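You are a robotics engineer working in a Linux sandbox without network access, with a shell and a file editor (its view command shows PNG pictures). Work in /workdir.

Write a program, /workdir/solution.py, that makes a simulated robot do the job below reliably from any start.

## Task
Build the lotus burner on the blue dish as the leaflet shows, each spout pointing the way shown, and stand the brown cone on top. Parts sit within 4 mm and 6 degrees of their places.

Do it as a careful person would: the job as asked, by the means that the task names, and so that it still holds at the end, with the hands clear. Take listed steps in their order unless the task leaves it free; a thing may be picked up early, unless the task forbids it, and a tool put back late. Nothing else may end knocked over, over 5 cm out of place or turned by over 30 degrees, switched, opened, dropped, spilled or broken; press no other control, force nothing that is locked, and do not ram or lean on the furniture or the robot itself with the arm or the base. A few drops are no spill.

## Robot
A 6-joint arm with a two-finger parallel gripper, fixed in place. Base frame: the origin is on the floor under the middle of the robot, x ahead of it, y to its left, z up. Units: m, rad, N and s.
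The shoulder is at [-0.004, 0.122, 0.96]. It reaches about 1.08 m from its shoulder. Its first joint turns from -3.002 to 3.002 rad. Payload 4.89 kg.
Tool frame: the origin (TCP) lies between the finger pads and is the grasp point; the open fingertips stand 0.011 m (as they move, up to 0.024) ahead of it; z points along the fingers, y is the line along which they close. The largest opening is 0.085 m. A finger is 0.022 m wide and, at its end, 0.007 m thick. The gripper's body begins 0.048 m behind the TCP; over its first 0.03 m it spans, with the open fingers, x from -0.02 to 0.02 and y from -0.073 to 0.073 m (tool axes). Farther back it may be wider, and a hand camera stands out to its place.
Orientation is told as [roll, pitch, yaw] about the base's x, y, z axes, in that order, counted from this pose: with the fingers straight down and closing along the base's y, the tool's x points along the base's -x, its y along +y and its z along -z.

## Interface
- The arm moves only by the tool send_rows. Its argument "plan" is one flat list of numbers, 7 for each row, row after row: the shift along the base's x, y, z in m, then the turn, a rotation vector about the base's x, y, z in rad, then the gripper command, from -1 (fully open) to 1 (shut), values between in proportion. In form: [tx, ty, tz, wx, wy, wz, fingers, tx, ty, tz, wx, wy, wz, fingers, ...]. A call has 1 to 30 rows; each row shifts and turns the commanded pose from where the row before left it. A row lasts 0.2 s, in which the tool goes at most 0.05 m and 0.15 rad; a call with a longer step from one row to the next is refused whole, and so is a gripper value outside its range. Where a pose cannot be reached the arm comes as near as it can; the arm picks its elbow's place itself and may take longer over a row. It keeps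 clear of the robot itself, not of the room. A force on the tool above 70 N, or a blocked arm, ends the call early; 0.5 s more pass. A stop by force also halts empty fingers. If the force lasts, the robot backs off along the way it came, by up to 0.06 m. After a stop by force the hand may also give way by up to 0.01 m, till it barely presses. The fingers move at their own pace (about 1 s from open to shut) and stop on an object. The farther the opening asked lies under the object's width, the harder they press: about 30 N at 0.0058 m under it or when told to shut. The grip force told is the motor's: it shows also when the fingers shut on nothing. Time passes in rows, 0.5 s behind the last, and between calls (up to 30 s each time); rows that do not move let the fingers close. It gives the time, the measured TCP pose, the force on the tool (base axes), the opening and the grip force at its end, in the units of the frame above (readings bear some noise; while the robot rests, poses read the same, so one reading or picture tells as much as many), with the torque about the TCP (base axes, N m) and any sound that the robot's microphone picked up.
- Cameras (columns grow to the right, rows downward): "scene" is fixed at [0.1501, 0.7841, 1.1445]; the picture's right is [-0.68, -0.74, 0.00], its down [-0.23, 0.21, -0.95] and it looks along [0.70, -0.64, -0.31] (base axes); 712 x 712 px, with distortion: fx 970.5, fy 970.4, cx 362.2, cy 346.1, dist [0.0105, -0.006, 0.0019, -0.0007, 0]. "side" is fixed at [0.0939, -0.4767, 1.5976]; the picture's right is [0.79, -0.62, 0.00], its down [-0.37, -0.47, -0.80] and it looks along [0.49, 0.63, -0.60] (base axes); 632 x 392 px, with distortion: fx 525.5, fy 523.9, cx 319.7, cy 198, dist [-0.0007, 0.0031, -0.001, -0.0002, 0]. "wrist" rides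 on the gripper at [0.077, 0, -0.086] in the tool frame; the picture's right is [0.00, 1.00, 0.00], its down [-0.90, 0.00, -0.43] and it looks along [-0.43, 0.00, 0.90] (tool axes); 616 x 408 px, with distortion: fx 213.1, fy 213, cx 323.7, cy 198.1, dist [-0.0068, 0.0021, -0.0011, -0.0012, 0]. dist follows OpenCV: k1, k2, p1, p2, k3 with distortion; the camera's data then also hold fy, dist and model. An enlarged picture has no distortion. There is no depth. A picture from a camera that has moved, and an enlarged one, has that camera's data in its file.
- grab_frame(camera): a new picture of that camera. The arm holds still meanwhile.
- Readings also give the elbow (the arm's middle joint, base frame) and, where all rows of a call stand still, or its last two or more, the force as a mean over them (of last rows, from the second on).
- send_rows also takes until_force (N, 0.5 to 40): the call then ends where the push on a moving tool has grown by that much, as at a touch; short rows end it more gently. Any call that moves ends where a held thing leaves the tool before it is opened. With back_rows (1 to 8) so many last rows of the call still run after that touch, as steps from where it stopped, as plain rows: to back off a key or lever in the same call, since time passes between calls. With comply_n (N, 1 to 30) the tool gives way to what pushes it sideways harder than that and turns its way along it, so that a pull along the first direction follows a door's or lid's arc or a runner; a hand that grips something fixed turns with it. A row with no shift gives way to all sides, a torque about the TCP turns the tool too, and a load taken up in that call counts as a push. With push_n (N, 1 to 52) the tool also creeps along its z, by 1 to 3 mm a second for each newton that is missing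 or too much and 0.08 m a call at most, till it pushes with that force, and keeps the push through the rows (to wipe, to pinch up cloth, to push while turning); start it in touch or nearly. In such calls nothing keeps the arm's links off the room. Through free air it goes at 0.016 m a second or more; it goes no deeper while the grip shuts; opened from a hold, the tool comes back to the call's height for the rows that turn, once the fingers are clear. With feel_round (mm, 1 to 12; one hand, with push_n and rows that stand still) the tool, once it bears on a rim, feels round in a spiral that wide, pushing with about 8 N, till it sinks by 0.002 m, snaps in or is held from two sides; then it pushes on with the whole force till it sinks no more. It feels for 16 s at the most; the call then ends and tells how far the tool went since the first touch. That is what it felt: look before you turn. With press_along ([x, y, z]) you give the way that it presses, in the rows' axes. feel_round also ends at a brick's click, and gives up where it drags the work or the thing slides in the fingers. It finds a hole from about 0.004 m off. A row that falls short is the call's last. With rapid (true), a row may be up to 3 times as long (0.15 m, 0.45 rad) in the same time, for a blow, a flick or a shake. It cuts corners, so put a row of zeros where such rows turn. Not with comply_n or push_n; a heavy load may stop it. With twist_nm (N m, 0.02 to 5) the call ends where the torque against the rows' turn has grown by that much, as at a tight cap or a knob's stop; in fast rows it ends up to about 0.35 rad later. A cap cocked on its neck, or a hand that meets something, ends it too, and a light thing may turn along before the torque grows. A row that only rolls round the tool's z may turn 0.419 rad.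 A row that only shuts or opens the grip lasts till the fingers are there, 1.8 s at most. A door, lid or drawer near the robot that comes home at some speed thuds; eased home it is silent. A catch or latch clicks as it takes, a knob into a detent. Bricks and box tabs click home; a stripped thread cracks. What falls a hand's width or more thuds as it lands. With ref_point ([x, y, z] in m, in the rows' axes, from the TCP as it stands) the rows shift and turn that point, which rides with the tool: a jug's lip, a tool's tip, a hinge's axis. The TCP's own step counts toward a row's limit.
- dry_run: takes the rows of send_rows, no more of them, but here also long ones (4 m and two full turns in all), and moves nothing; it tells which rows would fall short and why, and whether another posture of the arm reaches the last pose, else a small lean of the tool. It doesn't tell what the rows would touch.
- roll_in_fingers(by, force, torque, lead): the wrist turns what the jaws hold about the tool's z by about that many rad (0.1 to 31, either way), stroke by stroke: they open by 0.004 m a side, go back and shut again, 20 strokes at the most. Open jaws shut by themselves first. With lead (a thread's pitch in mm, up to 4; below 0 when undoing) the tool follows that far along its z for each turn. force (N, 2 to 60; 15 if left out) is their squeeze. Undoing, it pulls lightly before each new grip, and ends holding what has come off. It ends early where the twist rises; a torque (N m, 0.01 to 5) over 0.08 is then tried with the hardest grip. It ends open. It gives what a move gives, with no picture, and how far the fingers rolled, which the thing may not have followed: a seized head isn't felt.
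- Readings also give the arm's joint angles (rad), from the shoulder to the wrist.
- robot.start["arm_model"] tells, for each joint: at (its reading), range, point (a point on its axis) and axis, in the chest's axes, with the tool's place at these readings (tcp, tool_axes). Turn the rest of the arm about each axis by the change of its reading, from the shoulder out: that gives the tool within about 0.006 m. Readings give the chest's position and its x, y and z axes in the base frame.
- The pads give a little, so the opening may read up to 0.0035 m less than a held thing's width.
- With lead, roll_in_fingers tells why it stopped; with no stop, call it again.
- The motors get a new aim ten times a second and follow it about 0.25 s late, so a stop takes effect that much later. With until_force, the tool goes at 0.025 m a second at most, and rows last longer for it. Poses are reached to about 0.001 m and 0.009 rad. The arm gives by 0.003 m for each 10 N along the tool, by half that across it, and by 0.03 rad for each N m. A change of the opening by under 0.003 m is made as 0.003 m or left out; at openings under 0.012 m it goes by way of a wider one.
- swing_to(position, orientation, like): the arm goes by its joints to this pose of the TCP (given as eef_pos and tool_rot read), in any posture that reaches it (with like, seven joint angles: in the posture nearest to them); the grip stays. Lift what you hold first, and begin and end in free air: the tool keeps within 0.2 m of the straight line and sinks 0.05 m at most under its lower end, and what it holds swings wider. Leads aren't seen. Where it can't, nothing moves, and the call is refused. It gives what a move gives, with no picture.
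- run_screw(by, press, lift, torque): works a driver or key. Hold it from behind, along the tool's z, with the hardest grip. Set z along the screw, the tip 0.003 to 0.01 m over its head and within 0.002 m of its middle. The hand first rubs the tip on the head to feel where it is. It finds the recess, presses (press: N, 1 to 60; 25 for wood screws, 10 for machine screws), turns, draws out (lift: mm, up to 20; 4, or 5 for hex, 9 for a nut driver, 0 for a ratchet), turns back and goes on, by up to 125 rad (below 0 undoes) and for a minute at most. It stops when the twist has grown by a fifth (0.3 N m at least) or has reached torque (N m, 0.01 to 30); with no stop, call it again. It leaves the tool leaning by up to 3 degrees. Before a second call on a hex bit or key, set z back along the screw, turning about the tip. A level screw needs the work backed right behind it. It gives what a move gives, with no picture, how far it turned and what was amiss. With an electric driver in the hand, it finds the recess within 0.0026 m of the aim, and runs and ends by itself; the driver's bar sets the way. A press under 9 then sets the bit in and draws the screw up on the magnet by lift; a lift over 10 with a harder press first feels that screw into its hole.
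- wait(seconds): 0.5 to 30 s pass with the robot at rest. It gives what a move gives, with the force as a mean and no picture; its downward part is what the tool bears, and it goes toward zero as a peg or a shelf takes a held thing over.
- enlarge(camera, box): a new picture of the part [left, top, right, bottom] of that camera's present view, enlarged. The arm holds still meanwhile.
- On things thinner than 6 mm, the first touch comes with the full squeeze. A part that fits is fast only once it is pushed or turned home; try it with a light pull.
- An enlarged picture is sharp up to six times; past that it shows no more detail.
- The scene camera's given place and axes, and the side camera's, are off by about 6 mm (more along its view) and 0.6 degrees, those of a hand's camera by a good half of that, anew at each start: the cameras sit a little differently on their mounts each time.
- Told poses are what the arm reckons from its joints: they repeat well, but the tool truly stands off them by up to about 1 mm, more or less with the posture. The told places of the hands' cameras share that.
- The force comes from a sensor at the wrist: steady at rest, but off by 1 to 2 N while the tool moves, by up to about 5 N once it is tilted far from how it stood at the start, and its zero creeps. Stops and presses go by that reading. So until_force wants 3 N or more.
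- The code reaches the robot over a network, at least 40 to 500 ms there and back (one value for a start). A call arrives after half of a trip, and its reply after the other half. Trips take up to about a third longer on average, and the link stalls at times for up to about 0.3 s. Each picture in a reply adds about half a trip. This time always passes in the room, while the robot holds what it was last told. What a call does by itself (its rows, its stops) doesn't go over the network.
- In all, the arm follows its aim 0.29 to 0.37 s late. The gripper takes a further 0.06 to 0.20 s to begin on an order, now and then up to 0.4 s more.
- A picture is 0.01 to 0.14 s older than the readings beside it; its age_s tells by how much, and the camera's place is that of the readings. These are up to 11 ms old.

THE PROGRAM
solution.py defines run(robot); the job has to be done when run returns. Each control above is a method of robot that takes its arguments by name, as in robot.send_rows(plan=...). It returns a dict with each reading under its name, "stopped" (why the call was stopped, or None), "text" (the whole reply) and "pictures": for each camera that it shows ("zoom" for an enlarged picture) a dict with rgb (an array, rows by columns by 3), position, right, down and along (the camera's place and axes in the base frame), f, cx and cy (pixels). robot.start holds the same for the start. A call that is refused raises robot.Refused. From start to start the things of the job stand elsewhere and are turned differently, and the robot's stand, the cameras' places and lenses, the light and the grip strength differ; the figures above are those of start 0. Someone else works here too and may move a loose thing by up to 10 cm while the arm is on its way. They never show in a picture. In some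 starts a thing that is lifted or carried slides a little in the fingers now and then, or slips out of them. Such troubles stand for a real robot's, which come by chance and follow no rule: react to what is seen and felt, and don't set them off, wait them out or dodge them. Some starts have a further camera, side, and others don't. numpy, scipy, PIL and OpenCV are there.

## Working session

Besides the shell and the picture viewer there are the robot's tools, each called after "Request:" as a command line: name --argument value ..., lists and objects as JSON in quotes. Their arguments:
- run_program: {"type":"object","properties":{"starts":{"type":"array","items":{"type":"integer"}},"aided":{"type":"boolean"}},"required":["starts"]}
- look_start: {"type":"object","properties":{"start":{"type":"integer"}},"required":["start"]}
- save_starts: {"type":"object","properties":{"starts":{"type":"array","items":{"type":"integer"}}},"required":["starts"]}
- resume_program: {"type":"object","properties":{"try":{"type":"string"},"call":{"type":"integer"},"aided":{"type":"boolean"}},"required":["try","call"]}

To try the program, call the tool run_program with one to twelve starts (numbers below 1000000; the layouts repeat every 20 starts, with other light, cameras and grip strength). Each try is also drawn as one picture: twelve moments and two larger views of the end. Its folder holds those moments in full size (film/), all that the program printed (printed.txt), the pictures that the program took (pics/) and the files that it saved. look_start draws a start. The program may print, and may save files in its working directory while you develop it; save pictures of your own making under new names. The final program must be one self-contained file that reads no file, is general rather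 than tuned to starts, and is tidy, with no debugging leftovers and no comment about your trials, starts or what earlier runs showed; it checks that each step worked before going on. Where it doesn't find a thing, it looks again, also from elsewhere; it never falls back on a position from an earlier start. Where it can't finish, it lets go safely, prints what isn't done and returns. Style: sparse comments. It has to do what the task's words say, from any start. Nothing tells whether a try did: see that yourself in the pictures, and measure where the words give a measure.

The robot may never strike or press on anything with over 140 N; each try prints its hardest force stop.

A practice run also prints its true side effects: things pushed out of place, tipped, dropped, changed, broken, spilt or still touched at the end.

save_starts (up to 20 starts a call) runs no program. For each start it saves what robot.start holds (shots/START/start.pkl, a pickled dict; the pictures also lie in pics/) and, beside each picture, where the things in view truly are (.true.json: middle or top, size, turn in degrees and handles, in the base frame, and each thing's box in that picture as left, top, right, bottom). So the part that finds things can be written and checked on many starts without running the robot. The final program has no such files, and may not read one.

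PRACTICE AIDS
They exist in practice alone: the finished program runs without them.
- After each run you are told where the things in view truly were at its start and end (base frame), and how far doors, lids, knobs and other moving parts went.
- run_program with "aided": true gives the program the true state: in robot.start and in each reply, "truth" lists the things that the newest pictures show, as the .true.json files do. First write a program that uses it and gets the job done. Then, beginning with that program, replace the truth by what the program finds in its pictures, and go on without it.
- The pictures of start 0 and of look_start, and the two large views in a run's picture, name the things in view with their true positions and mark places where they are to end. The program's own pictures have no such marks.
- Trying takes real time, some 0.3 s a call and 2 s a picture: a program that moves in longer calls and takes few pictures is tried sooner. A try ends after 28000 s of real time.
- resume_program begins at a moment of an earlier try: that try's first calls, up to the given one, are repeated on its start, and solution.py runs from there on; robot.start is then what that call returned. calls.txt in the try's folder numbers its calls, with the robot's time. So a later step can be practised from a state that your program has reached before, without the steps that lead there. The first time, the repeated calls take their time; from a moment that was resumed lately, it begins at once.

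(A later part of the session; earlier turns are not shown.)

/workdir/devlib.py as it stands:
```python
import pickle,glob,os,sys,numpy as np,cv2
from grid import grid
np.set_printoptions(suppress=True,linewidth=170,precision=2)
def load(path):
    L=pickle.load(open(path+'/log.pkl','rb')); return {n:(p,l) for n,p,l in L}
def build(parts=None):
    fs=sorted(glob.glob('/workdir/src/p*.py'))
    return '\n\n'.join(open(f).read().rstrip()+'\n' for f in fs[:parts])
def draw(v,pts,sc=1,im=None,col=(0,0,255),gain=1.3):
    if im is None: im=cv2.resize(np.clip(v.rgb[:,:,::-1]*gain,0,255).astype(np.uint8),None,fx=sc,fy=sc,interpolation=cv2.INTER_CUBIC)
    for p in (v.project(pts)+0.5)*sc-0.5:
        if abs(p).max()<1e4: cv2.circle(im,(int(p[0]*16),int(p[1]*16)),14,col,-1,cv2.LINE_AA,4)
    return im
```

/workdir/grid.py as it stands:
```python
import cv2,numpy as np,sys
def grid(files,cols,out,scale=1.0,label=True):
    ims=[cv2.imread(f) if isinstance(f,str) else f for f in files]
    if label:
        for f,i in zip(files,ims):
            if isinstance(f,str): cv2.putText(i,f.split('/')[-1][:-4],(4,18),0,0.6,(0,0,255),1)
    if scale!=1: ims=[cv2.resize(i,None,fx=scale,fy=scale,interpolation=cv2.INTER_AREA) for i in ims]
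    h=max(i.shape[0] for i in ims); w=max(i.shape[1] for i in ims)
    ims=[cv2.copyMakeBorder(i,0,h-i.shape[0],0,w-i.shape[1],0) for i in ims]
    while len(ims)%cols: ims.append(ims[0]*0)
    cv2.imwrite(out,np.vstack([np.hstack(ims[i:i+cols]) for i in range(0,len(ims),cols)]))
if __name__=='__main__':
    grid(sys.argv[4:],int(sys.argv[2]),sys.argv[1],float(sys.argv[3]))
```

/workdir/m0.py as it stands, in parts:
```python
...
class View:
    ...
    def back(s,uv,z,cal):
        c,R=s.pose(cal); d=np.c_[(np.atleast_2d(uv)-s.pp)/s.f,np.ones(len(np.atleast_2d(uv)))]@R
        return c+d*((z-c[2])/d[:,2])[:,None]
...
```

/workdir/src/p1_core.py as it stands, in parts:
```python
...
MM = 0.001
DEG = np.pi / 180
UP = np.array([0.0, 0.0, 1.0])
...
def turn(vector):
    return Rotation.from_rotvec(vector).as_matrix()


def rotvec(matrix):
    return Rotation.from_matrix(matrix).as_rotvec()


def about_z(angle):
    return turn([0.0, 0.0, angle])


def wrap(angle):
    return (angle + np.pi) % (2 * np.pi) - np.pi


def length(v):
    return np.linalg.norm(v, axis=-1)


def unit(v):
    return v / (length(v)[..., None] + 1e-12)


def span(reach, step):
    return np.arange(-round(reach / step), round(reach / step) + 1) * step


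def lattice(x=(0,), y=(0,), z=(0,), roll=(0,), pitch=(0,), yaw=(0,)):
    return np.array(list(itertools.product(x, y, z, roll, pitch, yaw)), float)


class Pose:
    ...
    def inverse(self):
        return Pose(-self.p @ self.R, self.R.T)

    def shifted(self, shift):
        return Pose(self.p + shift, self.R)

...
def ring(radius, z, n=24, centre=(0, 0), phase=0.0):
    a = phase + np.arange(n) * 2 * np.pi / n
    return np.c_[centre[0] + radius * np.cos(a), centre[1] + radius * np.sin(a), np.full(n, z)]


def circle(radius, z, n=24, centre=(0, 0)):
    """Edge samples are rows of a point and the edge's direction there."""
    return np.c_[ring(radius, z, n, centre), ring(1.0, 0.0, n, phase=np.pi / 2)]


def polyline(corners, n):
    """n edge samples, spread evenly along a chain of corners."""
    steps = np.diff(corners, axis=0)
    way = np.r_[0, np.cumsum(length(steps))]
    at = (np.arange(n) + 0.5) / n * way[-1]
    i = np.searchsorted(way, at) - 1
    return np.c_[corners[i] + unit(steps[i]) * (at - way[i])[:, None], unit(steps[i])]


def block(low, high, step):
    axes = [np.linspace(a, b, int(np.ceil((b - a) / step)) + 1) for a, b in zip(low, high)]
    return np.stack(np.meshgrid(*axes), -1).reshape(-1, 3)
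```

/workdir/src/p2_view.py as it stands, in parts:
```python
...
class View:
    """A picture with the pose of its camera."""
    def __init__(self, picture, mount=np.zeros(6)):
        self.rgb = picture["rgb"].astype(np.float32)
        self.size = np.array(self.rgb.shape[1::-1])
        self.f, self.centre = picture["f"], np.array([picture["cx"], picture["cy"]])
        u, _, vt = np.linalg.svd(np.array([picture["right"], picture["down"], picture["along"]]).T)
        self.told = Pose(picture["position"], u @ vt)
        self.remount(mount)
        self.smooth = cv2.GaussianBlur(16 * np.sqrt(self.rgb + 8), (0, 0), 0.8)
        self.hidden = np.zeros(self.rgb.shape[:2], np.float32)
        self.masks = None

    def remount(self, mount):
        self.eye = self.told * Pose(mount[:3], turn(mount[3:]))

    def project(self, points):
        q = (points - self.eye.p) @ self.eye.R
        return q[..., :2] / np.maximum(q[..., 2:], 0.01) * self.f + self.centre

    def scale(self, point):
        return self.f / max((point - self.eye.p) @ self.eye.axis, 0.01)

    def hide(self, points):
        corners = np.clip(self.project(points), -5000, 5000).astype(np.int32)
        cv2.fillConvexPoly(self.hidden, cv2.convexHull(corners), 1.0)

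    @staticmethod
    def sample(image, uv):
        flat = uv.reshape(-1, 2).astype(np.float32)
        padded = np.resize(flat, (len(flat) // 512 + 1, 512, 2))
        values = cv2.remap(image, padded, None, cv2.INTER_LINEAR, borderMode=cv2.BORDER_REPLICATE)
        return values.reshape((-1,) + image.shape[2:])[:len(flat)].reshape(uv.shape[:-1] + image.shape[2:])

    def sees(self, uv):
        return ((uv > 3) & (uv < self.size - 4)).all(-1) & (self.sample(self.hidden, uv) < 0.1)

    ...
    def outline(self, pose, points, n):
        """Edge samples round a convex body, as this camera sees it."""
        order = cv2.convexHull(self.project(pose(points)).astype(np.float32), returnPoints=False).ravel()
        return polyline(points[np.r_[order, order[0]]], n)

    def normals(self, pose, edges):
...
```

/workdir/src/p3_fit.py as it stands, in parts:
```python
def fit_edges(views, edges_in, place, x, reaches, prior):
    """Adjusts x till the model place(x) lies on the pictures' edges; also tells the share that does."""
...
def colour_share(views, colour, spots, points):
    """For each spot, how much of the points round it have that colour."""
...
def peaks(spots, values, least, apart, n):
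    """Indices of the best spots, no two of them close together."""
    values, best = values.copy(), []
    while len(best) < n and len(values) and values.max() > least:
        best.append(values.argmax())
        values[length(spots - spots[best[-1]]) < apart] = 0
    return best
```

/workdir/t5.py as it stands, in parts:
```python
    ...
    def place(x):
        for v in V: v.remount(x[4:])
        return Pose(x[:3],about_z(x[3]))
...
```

View /workdir/tmp/v.png

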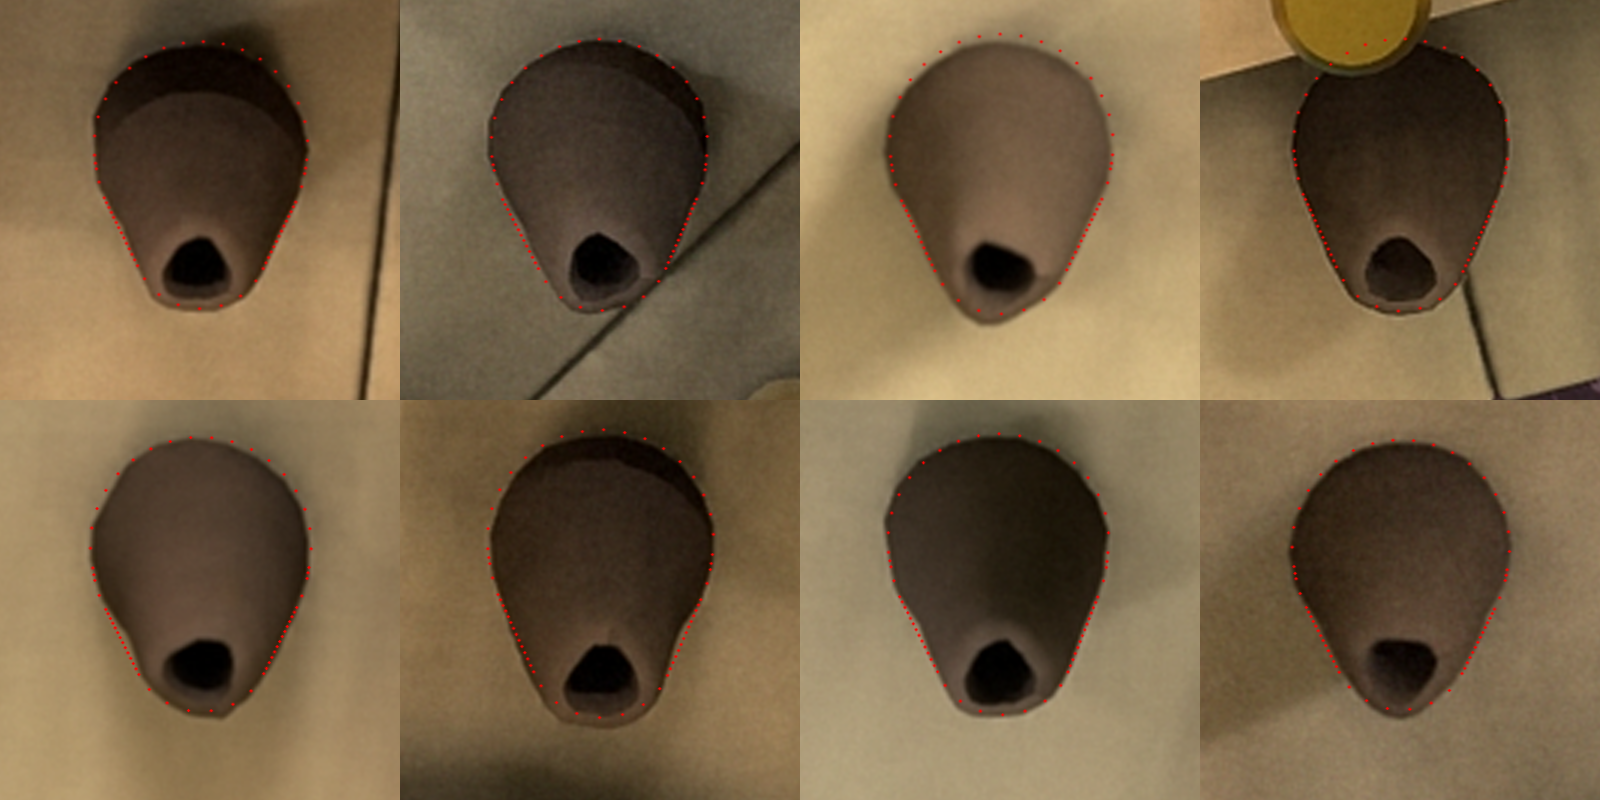

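```bash
cd /workdir && ls runs/005_start100/pics | head -5; cat runs/005_start100/pics/$(ls runs/005_start100/pics | grep json | sed -n 5p); head -5 runs/005_start100/calls.txt; df -h /workdir | tail -1; python3 - <<'E'
import re
s=open('src/p1_core.py').read()
s=s.replace('''def polyline(corners, n):
    """n edge samples, spread evenly along a chain of corners."""
    steps = np.diff(corners, axis=0)
    way = np.r_[0, np.cumsum(length(steps))]
    at = (np.arange(n) + 0.5) / n * way[-1]
    i = np.searchsorted(way, at) - 1
    return np.c_[corners[i] + unit(steps[i]) * (at - way[i])[:, None], unit(steps[i])]
''','''def polyline(corners, n, seen_as=None):
    """n edge samples along a chain of corners, spread evenly over it or over its picture."""
    way = np.r_[0, np.cumsum(length(np.diff(corners if seen_as is None else seen_as, axis=0)))]
    i, share = np.divmod(np.interp((np.arange(n) + 0.5) / n * way[-1], way, np.arange(len(way))), 1)
    steps = np.diff(corners, axis=0)[i.astype(int)]
    return np.c_[corners[i.astype(int)] + steps * share[:, None], unit(steps)]
''')
open('src/p1_core.py','w').write(s)
s=open('src/p2_view.py').read()
s=s.replace('''        order = cv2.convexHull(self.project(pose(points)).astype(np.float32), returnPoints=False).ravel()
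        return polyline(points[np.r_[order, order[0]]], n)
''','''        uv = self.project(pose(points))
        order = cv2.convexHull(uv.astype(np.float32), returnPoints=False).ravel()
        order = np.r_[order, order[0]]
        return polyline(points[order], n, uv[order])
''')
s=s.replace('''        self.hidden = np.zeros(self.rgb.shape[:2], np.float32)
        self.masks = None
''','''        self.hand, self.masks = [], None
        self.hide([])
''')
s=s.replace('''    def hide(self, points):
        corners = np.clip(self.project(points), -5000, 5000).astype(np.int32)
        cv2.fillConvexPoly(self.hidden, cv2.convexHull(corners), 1.0)
''','''    def hide(self, bodies):
        """Leaves out what lies behind the hand and these convex bodies."""
        self.hidden = np.zeros(self.rgb.shape[:2], np.float32)
        for points in self.hand + bodies:
            if ((points - self.eye.p) @ self.eye.axis).min() > 0.01:
                cv2.fillConvexPoly(self.hidden, cv2.convexHull(self.project(points).astype(np.int32)), 1.0)
''')
open('src/p2_view.py','w').write(s)
E
cat > src/p4_shapes.py <<'E'
# ---------------------------------------------------------------- the kit

class Shape:
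    """A round thing with its origin in the middle of its foot; the profile is (radius, height) in mm."""

    has_spout = False

    def __init__(self, name, colour, profile, sides=48):
        self.name, self.colour = name, colour
        radii, levels = np.array(profile).T * MM
        self.radius, self.height = radii.max(), levels[-1]
        self.middle = UP * (levels[0] + levels[-1]) / 2
        self.hull = np.vstack([ring(r, z, sides) for r, z in zip(radii, levels)])
        self.solid = np.vstack([ring(np.interp(z, levels, radii), z, 8 + int(self.radius / MM))
                                for z in np.arange(self.height, levels[0] - MM, -4 * MM)])
        self.core = np.outer(np.linspace(0.3, 0.95, 10), UP * self.height)
        self.marks = np.zeros((0, 6))
        self.pose, self.sunk, self.placed = None, -MM, False

    def outline(self, view, pose):
        edges = view.outline(pose, self.hull, 60)
        return edges[edges[:, 2] >= self.sunk]

    def edges(self, view, pose):
        from_above = pose.inverse()(view.eye.p)[2] > self.height
        return np.vstack([self.outline(view, pose), self.marks if from_above else self.marks[:0]])

    def body(self):
        return self.pose(self.solid)

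    def sits(self, base, seat, depth, spout=0.0):
        """Its foot goes depth deep into its base, to the point seat there; spout is told in the dish's axes."""
        self.base, self.seat, self.depth = base, np.array(seat), depth
        self.place = Pose(base.place(seat), about_z(spout))
        return self


class Dish(Shape):
    SOCKETS = np.array([(4, -10), (30, 29), (-17, 34)]) * MM
    PEBBLES = np.array([(-52, -12, 12.3, 11), (-40, -32, 11.3, 8)]) * MM

    def __init__(self):
        super().__init__("blue dish", "blue", [(80, 0), (85, 21)], 96)
        self.marks = np.vstack(
            [circle(84.95 * MM, 20.75 * MM, 48), circle(80.35 * MM, 22 * MM, 72)]
            + [circle(r, z, 24, (x, y)) for x, y, z, r in self.PEBBLES]
            + [circle(r * MM, z * MM, 20, at) for at in self.SOCKETS
               for r, z in ((12.5, 29), (8.25, 29), (6.25, 27))])
        self.solid = np.vstack([self.solid] + [ring(12.5 * MM, 29 * MM, 16, at) for at in self.SOCKETS]
                               + [ring(0.7 * r, z + 5 * MM, 8, (x, y)) for x, y, z, r in self.PEBBLES])
        self.place = Pose(np.zeros(3))

    def edges(self, view, pose):
        return self.marks


class Stem(Shape):
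    def __init__(self, name, height):
        super().__init__(name, "brass", [(5, 0), (5.9, 1.3), (5.9, height - 1.3), (5, height)])
        self.marks = circle(4.8 * MM, self.height, 24)
        self.width, self.tips = 12 * MM, max(self.height - 28 * MM, 29 * MM)


class Bowl(Shape):
    """Twelve-sided, on a collar, with its spout along x."""

    has_spout = True

    def __init__(self, colour, r, with_ring=False):
        super().__init__(colour + " bowl", colour, [(r - 0.3, 18), (r + 0.1, 29.3), (r - 0.8, 30)], 12)
        side = np.array([(r - 1, 7.05, 27.7), (r + 10.7, 4.3, 27.5)]) * MM
        spout = polyline(np.vstack([side, side[::-1] * [1, -1, 1]]), 36)
        if with_ring:
            inside = [circle(15.8 * MM, 24.8 * MM, 28), circle(12.8 * MM, 23 * MM, 28)]
        else:
            inside = [polyline(np.array([(4, y, 19.5), (r - 8, y, 19.5)]) * MM @ about_z(a * DEG), 4)
                      for a in np.arange(22.5, 360, 45) for y in (-0.45, 0.45)]
        self.marks = np.vstack([polyline(ring((r - 3) * MM, 29.5 * MM, 12)[1:], 44), spout] + inside)
        self.core = ring((r - 2) * MM, 28 * MM, 12)
        self.spout = spout[4:-4:2, :3]
        self.solid = np.vstack([self.solid, ring(11.5 * MM, 0, 16), self.spout, self.spout - UP * 8 * MM])
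        self.width, self.tips = 2 * r * MM, 15 * MM


class Cone(Shape):
    def __init__(self):
        super().__init__("brown cone", "brown", [(11.6, 0), (11.3, 5), (6.3, 34), (3.8, 40)])
        self.width, self.tips = 18 * MM, 16 * MM


def kit():
    """The dish, and the parts in the leaflet's order."""
    dish = Dish()
    stems = [Stem(name + " stem", height).sits(dish, [*socket, 9 * MM], 20 * MM)
             for name, height, socket in zip(("short", "medium", "long"), (46, 82, 118), dish.SOCKETS)]
    bowls = [bowl.sits(stem, UP * (stem.height - 14 * MM), 14 * MM, spout * DEG) for bowl, stem, spout in
             zip((Bowl("green", 29), Bowl("yellow", 26), Bowl("pink", 23, True)), stems, (-108, -123.7, -6.1))]
    return dish, stems + bowls + [Cone().sits(bowls[-1], UP * 18 * MM, 12 * MM)]
E
cat > src/p5_arm.py <<'E'
# ---------------------------------------------------------------- the arm

DOWN = np.diag([-1.0, 1.0, -1.0])
WIDEST = 85 * MM


class Trouble(Exception):
    """A step went wrong and has to be taken again."""


def fingertip(opening):
    """How far the fingertips stand ahead of the TCP."""
    return 0.011 + 0.92 * (np.sqrt(0.05715 ** 2 - (opening / 2 - 0.005) ** 2) - 0.043)


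def hand_boxes(narrow, wide):
    """The room the hand takes between two openings: corners of boxes in the tool's frame, for y > 0."""
    a, b, tip = narrow / 2 / MM, wide / 2 / MM, fingertip(narrow) / MM
    return np.array([[(-11, a, tip - 6), (11, b + 7, tip)],
                     [(-11, a, tip - 38), (11, b + 13, tip - 6)],
                     [(-20, a, -66), (20, b + 32, tip - 36)],
                     [(-20, 0, -70), (20, max(b + 32, 50), -48)],
                     [(-20, 0, -110), (20, 62 + 0.3 * b, -62)],
                     [(-57, 0, -125), (100, 15, -79)],
                     [(-40, 0, -170), (40, 40, -85)],
                     [(-60, 0, -300), (60, 60, -170)]]) * MM


def clearance(tool, boxes, points):
    q = tool.inverse()(points[length(points - tool.p) < 0.3])
    q[:, 1] = np.abs(q[:, 1])
    return min(length(np.maximum(np.maximum(low - q, q - high), 0)).min(initial=0.1) for low, high in boxes)


def upright(position, yaw, pitch=0.0):
    return Pose(position, about_z(yaw) @ turn([0, pitch, 0]) @ DOWN)


def bearing(position):
    """About the angle of the arm's first joint when the tool is there."""
    return np.arctan2(position[1], position[0]) - np.arcsin(0.107 / max(length(position[:2]), 0.2))


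def lean_and_yaw(tool):
    """The yaw is counted so that it doesn't jump within the last joint's range."""
    lean = unit(np.cross(tool.axis, UP)) * (np.pi - tool.tilt)
    yaw = Pose(tool.p, turn(-lean) @ tool.R @ DOWN).heading
    return np.r_[lean, bearing(tool.p) + wrap(yaw - bearing(tool.p))]


def wrist_allows(tool):
    *lean, yaw = lean_and_yaw(tool)
    return abs(yaw - bearing(tool.p)) < 2.85 - 0.4 * length(np.array(lean))


def path(start, end, step=0.04):
    a, b = np.r_[start.p, lean_and_yaw(start)], np.r_[end.p, lean_and_yaw(end)]
    rows = max(length((b - a)[:3]) / step, (length((b - a)[3:6]) + abs(b[6] - a[6])) / 0.14)
    return [Pose(x[:3], turn(x[3:6]) @ about_z(x[6]) @ DOWN) for x in np.linspace(a, b, int(rows) + 2)]


class Arm:
    def __init__(self, robot):
        self.robot, self.state = robot, robot.start
        self.grip = 1 - 2 * min(self.width, WIDEST) / WIDEST
        self.lens = View(robot.start["pictures"]["wrist"])
        self.camera = self.pose.inverse() * self.lens.told
        self.mount = np.zeros(6)
        self.held, self.hold = None, None

    @property
    def pose(self):
        return Pose(self.state["eef_pos"], Rotation.from_euler("xyz", self.state["tool_rot"]).as_matrix() @ DOWN)

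    @property
    def width(self):
        return self.state["width"]

    def send(self, poses, **guards):
        """Goes through the poses from the first one on; False if it was stopped."""
        rows = [[*(b.p - a.p), *rotvec(b.R @ a.R.T), self.grip] for a, b in zip(poses, poses[1:])]
        for i in range(0, len(rows), 30):
            self.state = self.robot.send_rows(plan=np.ravel(rows[i:i + 30]).tolist(), **guards)
            self.check_hold()
            if self.state["stopped"]:
                return False
        return True

    def check_hold(self):
        part = self.held
        if part:
            part.pose = self.pose * self.hold
            if self.width < part.least_width:
                self.held, part.pose = None, None
                raise Trouble(f"the {part.name} slipped out")

    def move(self, target, step=0.04):
        if not self.send(path(self.pose, target, step)):
            raise Trouble(f"the arm was stopped: {self.state['stopped']}")

    def feel(self, shift, force, step=3 * MM):
        """Goes on in a straight line; False if it touched something."""
        return self.send(path(self.pose, self.pose.shifted(shift), step), until_force=force)

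    def align(self, target, point):
        """Brings the tool to the target, and that point of the tool's frame closely so."""
        self.move(target, 0.015)
        for _ in range(4):
            error = target(point) - self.pose(point)
            if length(error[:2]) < 0.3 * MM and abs(error[2]) < MM:
                break
            self.move(self.pose.shifted(0.8 * error))

    def open_to(self, opening):
        self.grip = 1 - 2 * float(np.clip(opening, 0, WIDEST)) / WIDEST
        self.send([self.pose] * 2)
        self.send([self.pose] * 2)

    def picture(self, box):
        reply = self.robot.enlarge(camera="wrist", box=[int(v) for v in box])
        view = View(reply["pictures"]["zoom"], self.mount)
        for low, high in hand_boxes(self.width, self.width)[:4]:
            corners = block([0, low[1] + MM, low[2]], high + MM, 1.0)
            view.hand += [self.pose(corners), self.pose(corners * [1, -1, 1])]
        view.hide([])
        return view

    def close_up(self, points, margin=12 * MM):
        """An enlarged picture that takes in these points."""
        self.lens.told = self.pose * self.camera
        self.lens.remount(self.mount)
        uv, margin = self.lens.project(points), margin * self.lens.scale(points.mean(0))
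        low = np.clip(uv.min(0) - margin, 0, self.lens.size - 60)
        return self.picture([*low, *np.clip(uv.max(0) + margin, low + 60, self.lens.size)])

    def overview(self, half_width=0.32):
        width, height = self.lens.size
        return self.picture([(0.52 - half_width) * width, 0, min(0.52 + half_width, 1) * width,
                             min(2 * half_width, 1) * height])
E
```

```text
000_scene.json
000_scene.png
000_side.json
000_side.png
000_wrist.json
{"position": [0.5744, 0.5035, 1.0849], "right": [-0.018, 0.9999, -0.0001], "down": [0.9021, 0.0164, 0.4313], "along": [0.4312, 0.0077, -0.9022], "f": 362.6, "cx": 313.3, "cy": 338.5, "age_s": 0.044}1 1.7 s send_rows
2 2.2 s enlarge
3 5.1 s send_rows
4 5.5 s enlarge
5 7.9 s send_rows
/dev/vda        252G  2.2G   80G   3% /
```

```bash
cd /workdir && python3 - <<'E'
s=open('src/p4_shapes.py').read()
s=s.replace('''        self.pose, self.sunk, self.placed = None, -MM, False

    def outline(self, view, pose):
        edges = view.outline(pose, self.hull, 60)
        return edges[edges[:, 2] >= self.sunk]
''','''        self.pose, self.held, self.placed = None, False, False

    def outline(self, view, pose):
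        return view.outline(pose, self.hull, 60)
''')
s=s.replace('''max(self.height - 28 * MM, 29 * MM)
''','''max(self.height - 28 * MM, 29 * MM)

    def outline(self, view, pose):
        """The foot of a standing stem may be in a hole."""
        edges = view.outline(pose, self.hull, 80)
        return edges if self.held or pose.tilt > 0.3 else edges[edges[:, 2] > min(26 * MM, 0.45 * self.height)]
''')
open('src/p4_shapes.py','w').write(s)
s=open('src/p5_arm.py').read()
s=s.replace('''            if self.width < part.least_width:
                self.held, part.pose = None, None
''','''            if self.width < 0.4 * part.width:
                self.held, part.held, part.pose = None, False, None
''')
open('src/p5_arm.py','w').write(s)
E
cat > src/p6_bench.py <<'E'
# ---------------------------------------------------------------- what stands where

class Bench:
    """Keeps track of the things on the table and moves the hand among them."""

    def __init__(self, robot):
        self.robot, self.arm = robot, Arm(robot)
        self.dish, self.parts = kit()
        self.table = 0.74
        self.leaflet = None
        self.fixtures = {}
        self.calibrated = False

    def known(self, but=None):
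        return [t for t in [self.dish] + self.parts if t.pose is not None and t is not but]

    def obstacles(self, but=None):
        bodies = [thing.body() for thing in self.known(but) if not thing.held]
        return np.vstack([np.zeros((0, 3)), *bodies, *self.fixtures.values()])

    def travel(self, target):
        """Up, across and down again."""
        arm, start, points = self.arm, self.arm.pose, self.obstacles()
        boxes = list(hand_boxes(arm.width, arm.width))
        if arm.held:
            load = arm.hold(arm.held.solid)
            load[:, 1] = np.abs(load[:, 1])
            boxes.append((load.min(0) * [1, 0, 1], load.max(0)))
        lowest = max(start.p[2], target.p[2], self.table + (0 if arm.held else 0.15))
        for z in np.arange(lowest, max(lowest + MM, self.table + 0.33), 0.012):
            a, b = (pose.shifted(UP * (z - pose.p[2])) for pose in (start, target))
            if all(clearance(pose, boxes, points) > 0.015 for pose in path(a, b, 0.02)):
                break
        for pose in (a, b, target):
            if length(pose.p - arm.pose.p) > 2 * MM or length(rotvec(pose.R @ arm.pose.R.T)) > 0.03:
                arm.move(pose)

    def look_down(self, spot, yaw=0.0):
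        self.travel(upright([*(spot - about_z(yaw) @ [0.055, 0, 0])[:2], self.table + 0.28], yaw))
        return self.arm.overview()

    def uncover(self, views, thing):
        """Leaves out of the views what may stand in front of the thing."""
        top = thing.body()[:, 2].max() if thing.pose is not None and thing is not self.dish else 0
        bodies = [t.body() for t in self.known(thing) if t is not self.dish and t.body()[:, 2].max() > top + MM]
        for view in views:
            view.hide(bodies)

    # The dish

    def dish_spots(self, views, low, high, step, n):
        spots = block([*low, self.table], [*high, self.table], step)
        inside = np.vstack([ring(0.076, 0.018, 16), ring(0.05, 0.01, 8)])
        merit = colour_share(views, "blue", spots, inside) * colour_share(views, "wood", spots, ring(0.115, 0, 16))
        return spots[peaks(spots, merit, 0.25, 0.1, n)]

    def dish_guesses(self):
        if self.dish.pose is not None:
            yield self.dish.pose.p
        for camera in [name for name in self.robot.start["pictures"] if name != "wrist"][::-1]:
            view = View(self.robot.grab_frame(camera=camera)["pictures"][camera])
            yield from (p for p in self.dish_spots([view], (0.3, -0.7), (0.92, 0.7), 0.01, 2) if length(p[:2]) < 0.97)
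        for y in (0.1, 0.35, -0.15, -0.4):
            yield np.array([0.65, y, self.table])

    def find_dish(self):
        for guess in self.dish_guesses():
            for _ in range(2):
                view = self.look_down(guess)
                self.uncover([view], self.dish)
                spots = self.dish_spots([view], guess[:2] - 0.25, guess[:2] + 0.25, 0.005, 1)
                if not len(spots):
                    break
                if length((spots[0] - guess)[:2]) < 0.07 and self.fit_dish(view, spots[0]):
                    return view
                guess = spots[0]
        raise Trouble("the blue dish was not found")

    def fit_dish(self, view, spot):
        dish, yaws = self.dish, span(np.pi, 2 * DEG)
        on, around = (np.vstack([ring(k * r, z, 8, (x, y)) for x, y, z, r in dish.PEBBLES]) for k in (0.5, 1.7))
        bright = [view.sample(view.smooth, view.project(spot + points @ turn(np.outer(-yaws, UP)))).mean((1, 2))
                  for points in (on, around)]
        pose = Pose(spot, about_z(yaws[np.argmax(bright[0] - bright[1])]))
        for moves in (lattice(span(9 * MM, 1.5 * MM), span(9 * MM, 1.5 * MM), span(12 * MM, 6 * MM),
                              yaw=span(8 * DEG, 2 * DEG)),
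                      lattice(span(3 * MM, MM), span(3 * MM, MM), span(6 * MM, 2 * MM), yaw=span(2 * DEG, DEG))):
            pose = scan([view], dish, pose, pose, moves * [1, 1, not self.calibrated, 1, 1, 1])[0]
        pose, share = refine([view], dish, pose, pose, [0.01, 0.01, 0.01 * (not self.calibrated), 0, 0, 0.05])
        if share > 0.5:
            self.put_dish(pose)
        return share > 0.5

    def put_dish(self, pose):
        for part in self.parts:
            if part.placed:
                part.pose = pose * self.dish.pose.inverse() * part.pose
        self.dish.pose = pose

    def follow_dish(self, views):
        dish = self.dish
        self.uncover(views, dish)
        moves = lattice(span(4 * MM, 0.8 * MM), span(4 * MM, 0.8 * MM), yaw=span(3 * DEG, DEG))
        pose = scan(views, dish, dish.pose, dish.pose, moves)[0]
        pose, share = refine(views, dish, pose, pose, [0.01, 0.01, 0, 0, 0, 0.05])
        if share > 0.55:
            self.put_dish(pose)
        return share > 0.55

    def calibrate(self, views):
        """Finds how the camera sits on the hand, and the table's height, from views of the dish all round."""
        arm, dish = self.arm, self.dish
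        middle = dish.pose([0.006, 0.018, 0.025])
        for yaw, pitch, distance in ((0, 0.3, 0.24), (0, -0.5, 0.25), (-1.7, 0, 0.22), (0, 0, 0.22), (1.7, 0, 0.22)):
            tool = upright(np.zeros(3), yaw, pitch)
            self.travel(tool.shifted(middle - tool(arm.camera.p + distance * unit(np.array([-0.2, 0, 1])))))
            views = views + [arm.close_up(middle + ring(0.06, 0), 0)]
        points, sightings = dish.marks[::12, :3], []
        for view in views:
            moves = lattice(span(12 * MM, MM), span(12 * MM, MM), span(3 * MM, 3 * MM))
            pose = scan([view], dish, dish.pose, dish.pose, moves)[0]
            pose, share = refine([view], dish, pose, pose, [0.01, 0.01, 0.01, 0, 0, 0.05])
            if share > 0.5 and view.sees(view.project(pose(points))).mean() > 0.4:
                sightings.append((view, view.project(pose(points))))

        def place(x):
            for view in views:
                view.remount(x[4:])
            return Pose(x[:3], about_z(x[3]))

        def prior(x):
            return np.r_[x[4:7] / 0.004, x[7:] / 0.008]

        def misfit(x):
            pose = place(x)
            return np.r_[np.ravel([view.project(pose(points)) - uv for view, uv in sightings]), prior(x)]

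        x = least_squares(misfit, np.r_[dish.pose.p, dish.pose.heading, np.zeros(6)], loss="soft_l1", x_scale=MM).x
        x, share = fit_edges(views, dish.edges, place, x, (MM, 0.6 * MM, 0.5 * MM), prior)
        if share < 0.68:
            raise Trouble("the views of the dish don't agree")
        dish.pose, self.table, arm.mount, self.calibrated = place(x), x[2], x[4:], True

    # The rest of the table

    def survey(self):
        """Looks over the table and finds the dish and all loose parts anew."""
        loose = [part for part in self.parts if not part.placed and not part.held]
        for part in loose:
            part.pose = None
        views = [self.find_dish()]
        views += [self.look_down(self.dish.pose.p + [0, y, 0]) for y in (0.11, 0.24, -0.28, -0.13)]
        if not self.calibrated:
            self.calibrate(views)
            self.find_leaflet(views)
        self.find_parts(views, loose)
        if "rack" not in self.fixtures:
            self.find_rack()
        return views

    def find_leaflet(self, views):
        """Its foot is where paper begins behind the dish; from there it leans back."""
        best = 0.35
        for angle in span(20 * DEG, DEG):
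            axes = about_z(angle)
            feet = self.dish.pose.p + np.outer(np.arange(0.08, 0.3, 0.003), axes[:, 0])
            edge = np.outer(span(0.15, 0.02), axes[:, 1])
            merit = (colour_share(views, "white", feet + 0.004 * axes[:, 0], edge)
                     * colour_share(views, "wood", feet - 0.005 * axes[:, 0], edge))
            if merit.max() > best:
                best, self.leaflet = merit.max(), Pose(feet[merit.argmax()], axes)
        if self.leaflet is not None:
            sheet = block([0, -0.5, 0], [0, 0.5, 0.31], 0.01) @ turn([0, 30 * DEG, 0]).T
            self.fixtures["leaflet"] = self.leaflet(sheet)

    def find_rack(self):
        """The two longer stems stand in its middle and end holes."""
        a, b = (stem.pose for stem in self.parts[1:3])
        if a is not None and b is not None and abs(length(b.p - a.p) - 45 * MM) < 4 * MM:
            rack = Pose(a.p, about_z(np.arctan2(*(b.p - a.p)[1::-1])))
            self.fixtures["rack"] = rack(block([-0.064, -0.018, 0.013], [0.064, 0.018, 0.026], 0.005))

    def table_spots(self, views):
        spots = block(self.dish.pose.p - [0.4, 0.6, 0], self.dish.pose.p + [0.25, 0.45, 0], 0.005)
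        if self.leaflet is not None:
            spots = spots[self.leaflet.inverse()(spots)[:, 0] < 0.01]
        return spots[colour_share(views, "wood", spots, ring(0.04, 0, 8)) > 0.2]

    def find_parts(self, views, parts):
        spots = self.table_spots(views)
        for part in sorted(parts, key=lambda part: -part.height):
            self.uncover(views, part)
            halo = ring(part.radius + 12 * MM, 0.8 * part.height, 8)
            blobs = colour_share(views, part.colour, spots, part.core)
            near = spots[blobs > 0.25]
            blobs = blobs[blobs > 0.25] - 0.7 * colour_share(views, part.colour, near, halo)
            moves = lattice(span(7 * MM, MM), span(7 * MM, MM))
            tries = [scan(views, part, Pose(spot), Pose(spot), moves, True)
                     for spot in near[peaks(near, blobs, 0.15, 0.012, 8)]]
            pose, merit = max(tries, key=lambda t: t[1], default=(None, 0))
            if merit > 0.6:
                part.pose = self.pin_down(views, part, pose)[0]

    def pin_down(self, views, part, pose):
        """Fits an upright part that is known to a few millimetres; also tells the share of edges that fit."""
        if part.has_spout:
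            moves = lattice(span(1.6 * MM, 0.8 * MM), span(1.6 * MM, 0.8 * MM), yaw=span(np.pi, 3 * DEG))
            pose = scan(views, part, pose, pose, moves)[0]
        moves = lattice(span(2 * MM, 0.4 * MM), span(2 * MM, 0.4 * MM), yaw=span(3 * DEG * part.has_spout, DEG))
        pose = scan(views, part, pose, pose, moves)[0]
        return refine(views, part, pose, pose, [0.01, 0.01, 0, 0, 0, 0.1 * part.has_spout], (0.8 * MM, 0.5 * MM))

    def sight(self, part, views=None):
        """Measures a part afresh near its known place; False if it isn't there."""
        views = views or [self.arm.close_up(part.body())]
        self.uncover(views, part)
        pose, merit = scan(views, part, part.pose, part.pose, lattice(span(7 * MM, MM), span(7 * MM, MM)), True)
        pose, share = self.pin_down(views, part, pose)
        if merit < 0.5 or share < 0.45:
            return False
        part.pose = pose
        return True

    def neighbours_stay(self, part):
        """Whether the other loose parts in view still stand where they stood."""
        view = self.arm.overview(0.48)
        for other in self.known(part):
            if other is not self.dish and not other.placed and length(other.pose.p - part.pose.p) < 0.2:
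                self.uncover([view], other)
                moves = lattice(span(4 * MM, 2 * MM), span(4 * MM, 2 * MM))
                if (view.sees(view.project(other.body())).mean() > 0.9
                        and scan([view], other, other.pose, other.pose, moves, True)[1] < 0.25):
                    return False
        return True
E
cat > src/p7_job.py <<'E'
# ---------------------------------------------------------------- the job

class Job(Bench):
    def goal(self, part):
        return Pose(part.base.pose(part.seat), self.dish.pose.R @ part.place.R)

    def error(self, part):
        """How far a part is from its place, and by what angle."""
        place = self.dish.pose * part.place
        return length(part.pose.p - place.p), abs(wrap(part.pose.heading - place.heading)) * part.has_spout

    def room(self, tool, part, pose, points):
        """How well the hand fits round the part in that pose, in m; less if the camera's view is barred."""
        if not wrist_allows(tool):
            return -1.0
        if part.has_spout:
            points = np.vstack([points, pose(part.spout)])
        gap = min(clearance(tool, hand_boxes(part.width, part.width + 16 * MM), points), 14 * MM)
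        top = tool.inverse()(pose(UP * part.height))[2]
        barred = clearance(tool, [((0, 0, -0.12), (0.07, 0.012, top - 8 * MM))], points) == 0
        effort = length(rotvec(tool.R @ self.arm.pose.R.T))
        return gap * (0.6 if barred else 1) - 0.2 * MM * effort

    def placing(self, part, hold, goal, points):
        """The best pose of the tool that brings a part held like that to the goal, and its room."""
        spins = [0.0] if part.has_spout else span(np.pi, 5 * DEG)
        tools = [goal * Pose(np.zeros(3), about_z(spin)) * hold.inverse() for spin in spins]
        return max(((tool, self.room(tool, part, goal, points)) for tool in tools), key=lambda t: t[1])

    def grasping(self, part):
        """The best pose of the tool for taking the part, and its room."""
        points, options = self.obstacles(part), []
        for yaw in span(np.pi, 4 * DEG):
            tool = upright(part.pose(UP * part.tips) + UP * fingertip(part.width), yaw)
            room = self.room(tool, part, part.pose, points)
            if part.has_spout:
                there = self.placing(part, tool.inverse() * part.pose, self.goal(part), points)[1]
                room = min(room, there) + 0.05 * max(room, there)
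            options.append((tool, room))
        return max(options, key=lambda t: t[1])

    def pick(self, part):
        arm, over = self.arm, UP * (part.height - part.tips + 22 * MM)
        arm.open_to(part.width + 16 * MM)
        for _ in range(3):
            tool, before = self.grasping(part)[0], part.pose
            self.travel(tool.shifted(over))
            if not self.neighbours_stay(part) or not self.sight(part):
                part.pose = None
                raise Trouble(f"things have moved near the {part.name}")
            if length(part.pose.p - before.p) < 3 * MM and abs(wrap(part.pose.heading - before.heading)) < 4 * DEG:
                break
        tool = tool.shifted(part.pose.p - before.p)
        arm.align(tool.shifted(over), np.zeros(3))
        if not arm.feel(tool.p - arm.pose.p, 4):
            part.pose = None
            raise Trouble(f"the hand touched something on its way down to the {part.name}")
        if not self.sight(part) or length((part.pose.p - arm.pose.p)[:2]) > 4 * MM:
            part.pose = None
            raise Trouble(f"the {part.name} is not between the fingers")
        arm.align(arm.pose.shifted((part.pose.p - arm.pose.p) * [1, 1, 0]), np.zeros(3))
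        arm.open_to(0)
        if abs(arm.width - part.width) > 4 * MM or not self.sight(part):
            part.pose = None
            raise Trouble(f"the {part.name} was not gripped properly")
        arm.held, arm.hold, part.held = part, arm.pose.inverse() * part.pose, True
        arm.move(arm.pose.shifted(UP * 36 * MM), 0.008)

    def measure_hold(self):
        """Looks how the held part sits in the fingers, and follows it if it has slid."""
        arm, part = self.arm, self.arm.held
        views = [arm.close_up(part.body())]
        frame = Pose(part.pose(UP * (part.tips + part.height) / 2), arm.pose.R)
        near = span(0.4 * MM, 0.2 * MM)
        stayed = scan(views, part, part.pose, frame, lattice(near, near, near))[1]
        moves = lattice(span(7 * MM, MM), [0], span(10 * MM, MM), pitch=span(16 * DEG, 2 * DEG))
        pose = scan(views, part, part.pose, frame, moves)[0]
        pose, share = refine(views, part, pose, frame, [0.003, 0.0005, 0.003, 0.01, 0.05, 0.03 * part.has_spout])
        slid = scan(views, part, pose, frame, lattice(near, near, near))[1]
        if slid > stayed + 0.05 and share > 0.5:
            part.pose, arm.hold = pose, arm.pose.inverse() * pose

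    def measure_base(self, part):
        base = part.base
        if not self.follow_dish([self.arm.close_up(self.dish.pose(ring(0.065, 0.02)), 0)]):
            self.find_dish()
            return False
        if base is not self.dish and not self.sight(base):
            raise Trouble(f"the {base.name} is not where it was put")
        return True

    def over(self, tool, part):
        """The tool raised till the part's foot is higher than all around."""
        foot, points = tool(self.arm.hold.p), np.vstack([thing.body() for thing in self.known(part)])
        return tool.shifted(UP * (points[length((points - foot)[:, :2]) < 0.1, 2].max() + 20 * MM - foot[2]))

    def place(self, part):
        arm = self.arm
        for _ in range(3):
            tool = self.placing(part, arm.hold, self.goal(part), self.obstacles())[0]
            self.travel(self.over(tool, part).shifted(-45 * MM * unit(tool.R[:, 0] * [1, 1, 0])))
            if self.measure_base(part):
                break
        self.measure_hold()
        tool = self.placing(part, arm.hold, self.goal(part), self.obstacles())[0]
        self.travel(self.over(tool, part))
        self.insert(part)
        self.let_go()
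        part.placed = True
        if not self.sight(part):
            part.placed, part.pose = False, None
            raise Trouble(f"the {part.name} is not where it was put")

    def aim(self, part, goal, lift):
        """The tool's pose that holds the part straight above the goal, with the least turn from now."""
        spin = 0.0 if part.has_spout else (goal.inverse() * part.pose).heading
        return goal * Pose(UP * lift, about_z(spin)) * self.arm.hold.inverse()

    def insert(self, part):
        arm, goal = self.arm, self.goal(part)
        arm.align(self.aim(part, goal, part.pose.p[2] - goal.p[2]), arm.hold.p)
        if not arm.feel(goal.p + UP * (part.depth + 6 * MM) - part.pose.p, 4):
            raise Trouble(f"the {part.name} touched something on its way down")
        for _ in range(3):
            self.measure_hold()
            arm.align(self.aim(part, goal, part.depth + 4 * MM), arm.hold.p)
            touched = not arm.feel(-UP * (part.depth + 10 * MM), 5, 2 * MM)
            if touched and abs(part.pose.p[2] - goal.p[2]) < 3 * MM:
                return
            arm.move(arm.pose.shifted(UP * (goal.p[2] + part.depth + 6 * MM - part.pose.p[2])), 0.005)
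        raise Trouble(f"the {part.name} did not go in")

    def let_go(self):
        arm, part = self.arm, self.arm.held
        arm.held, part.held = None, False
        arm.open_to(arm.width + 12 * MM)
        part.pose = Pose(part.pose.p, about_z(part.pose.heading))
        arm.move(arm.pose.shifted(UP * (part.height - part.tips + 22 * MM)), 0.01)

    def build(self):
        for _ in range(16):
            todo = [part for part in self.parts if not part.placed]
            if not todo:
                break
            part = todo[0]
            try:
                if part.pose is None:
                    self.survey()
                    if part.pose is None:
                        raise Trouble(f"the {part.name} was not found")
                if not part.held:
                    self.pick(part)
                self.place(part)
            except Trouble as trouble:
                print(trouble)
                if "slipped" in str(trouble) or "not found" in str(trouble):
                    break
                if not self.arm.held:
                    self.arm.open_to(self.arm.width + 10 * MM)
                self.arm.move(self.arm.pose.shifted(UP * 0.05), 0.01)
        self.look_down(self.dish.pose.p)


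def run(robot):
    Job(robot).build()
E
cat > dbg.py <<'E'


# ======== development only
import pickle as _pk, time as _tm, traceback as _tb, sys as _sys
np.set_printoptions(suppress=True, precision=2, linewidth=170)
_LOG = []; _T = {}; _J = []
class _Rec:
    def __init__(s, r): s._r = r; s.start = r.start; s.Refused = r.Refused; s._note('start', {}, r.start)
    def _note(s, n, k, o):
        _LOG.append((n, k, {a: b for a, b in o.items() if a != 'pictures'}, {c: {**p, 'rgb': cv2.imencode('.png', p['rgb'])[1]} for c, p in (o.get('pictures') or {}).items()}))
        if o.get('stopped') and 'until_force' not in k: print('   #%d STOP' % (len(_LOG) - 1), o['stopped'])
        for l in o.get('text', '').split('\n'):
            if 'sound' in l.lower() or 'heard' in l.lower(): print('   #%d' % (len(_LOG) - 1), l[:150])
        for t in o.get('truth', []):
            if 'size' in t: _T[t['name']] = t
    def __getattr__(s, n):
        def f(**k):
            o = getattr(s._r, n)(**k); s._note(n, k, o); return o
        return f
def _say(*a): print('#%d' % (len(_LOG) - 1), *a)
def _rel(a, b):
    d = a.inverse() * b; return np.r_[d.p * 1000, rotvec(d.R) / DEG]
def _wrap(cls, name, after):
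    old = getattr(cls, name)
    def f(s, *a, **k):
        pre = {'hold': getattr(s, 'arm', s).hold, 'poses': {t.name: t.pose for t in (s.parts + [s.dish] if hasattr(s, 'parts') else [])}}
        r = old(s, *a, **k); after(s, a, r, pre); return r
    setattr(cls, name, f)
_last = {}
_refine, _scan = refine, scan
def refine(*a, **k):
    r = _refine(*a, **k); _last['share'] = round(r[1], 2); _last['fit'] = r[0]; return r
def scan(*a, **k):
    r = _scan(*a, **k); _last['col' if len(a) > 5 else 'con'] = round(r[1], 2); _last.setdefault('seq', []).append(round(r[1], 2)); return r
def _truth(part):
    t = [t for n, t in _T.items() if n.startswith(part.name.split()[0])]
    if not t or part.pose is None: return ''
    c = part.pose(UP * (0.042 if 'cone' in part.name else part.height) / 2 + np.array([0.006 * part.has_spout, 0, 0]))
    return 'vs truth %s %s' % (np.round((c - t[0]['centre']) * 1000, 1), round(wrap(part.pose.heading - t[0]['yaw'] * DEG) / DEG, 1) if part.has_spout else '')
_wrap(Bench, 'calibrate', lambda s, a, r, p: _say('cal', s.dish.pose.p * 1000, round(s.dish.pose.heading / DEG, 1), s.arm.mount * 1000))
_wrap(Bench, 'survey', lambda s, a, r, p: _say('survey', [(q.name[:3], None if q.pose is None else np.round(q.pose.p[:2] * 1000).tolist()) for q in s.parts if not q.placed], list(s.fixtures)))
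_wrap(Bench, 'sight', lambda s, a, r, p: _say('  sight', a[0].name, r, _last['col'], _last['share'], (_last['fit'].p - p['poses'][a[0].name].p)[:2] * 1000, round(wrap(_last['fit'].heading - p['poses'][a[0].name].heading) / DEG, 1), _truth(a[0])))
_wrap(Bench, 'follow_dish', lambda s, a, r, p: _say('  dish', r, _last['share'], _rel(p['poses']['blue dish'], _last['fit'])[[0, 1, 5]]))
_wrap(Job, 'grasping', lambda s, a, r, p: _say('grasp', a[0].name, 'yaw', round(lean_and_yaw(r[0])[3] / DEG), 'room', round(r[1] * 1000, 1)))
def _mh(s, a, r, p):
    q = s.arm.pose.inverse() * _last['fit']; h = p['hold']
    _say('  hold', 'CHANGED' if s.arm.hold is not h else '', _last['seq'][-3:], _last['share'], 'foot', (q.p - h.p) * 1000, 'rot', rotvec(q.R @ h.R.T) / DEG, 'w', s.arm.width, _truth(s.arm.held))
_wrap(Job, 'measure_hold', _mh)
def _fl(s, a, r, p):
    if s.held and (not r or a[1] > 4):
        g = _J[0].goal(s.held); _say('  feel', r, (s.held.pose.p - g.p) * 1000, 'F', s.state['contact_force'])
_wrap(Arm, 'feel', _fl)
_wrap(Job, 'place', lambda s, a, r, p: _say('PLACED', a[0].name, np.array(s.error(a[0])) * [1000, 1 / DEG], 't', s.arm.state['time_s']))
_init = Job.__init__
def _i(s, r): _init(s, r); _J.append(s)
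Job.__init__ = _i
_run = run
def run(robot):
    t = _tm.process_time()
    try: _run(_Rec(robot))
    except Exception: _tb.print_exc(file=_sys.stdout)
    print('cpu', round(_tm.process_time() - t), 'calls', len(_LOG))
    _pk.dump(_LOG, open('log.pkl', 'wb'))
E
cat > mk.py <<'E'
import sys
from devlib import build
open('/workdir/solution.py','w').write(build()+(open('/workdir/dbg.py').read() if 'final' not in sys.argv else '')+''.join('\n'+open(f).read() for f in sys.argv[1:] if f.endswith('.py')))
E
python3 mk.py && python3 -c "import solution"
```

```text
(no output)
```

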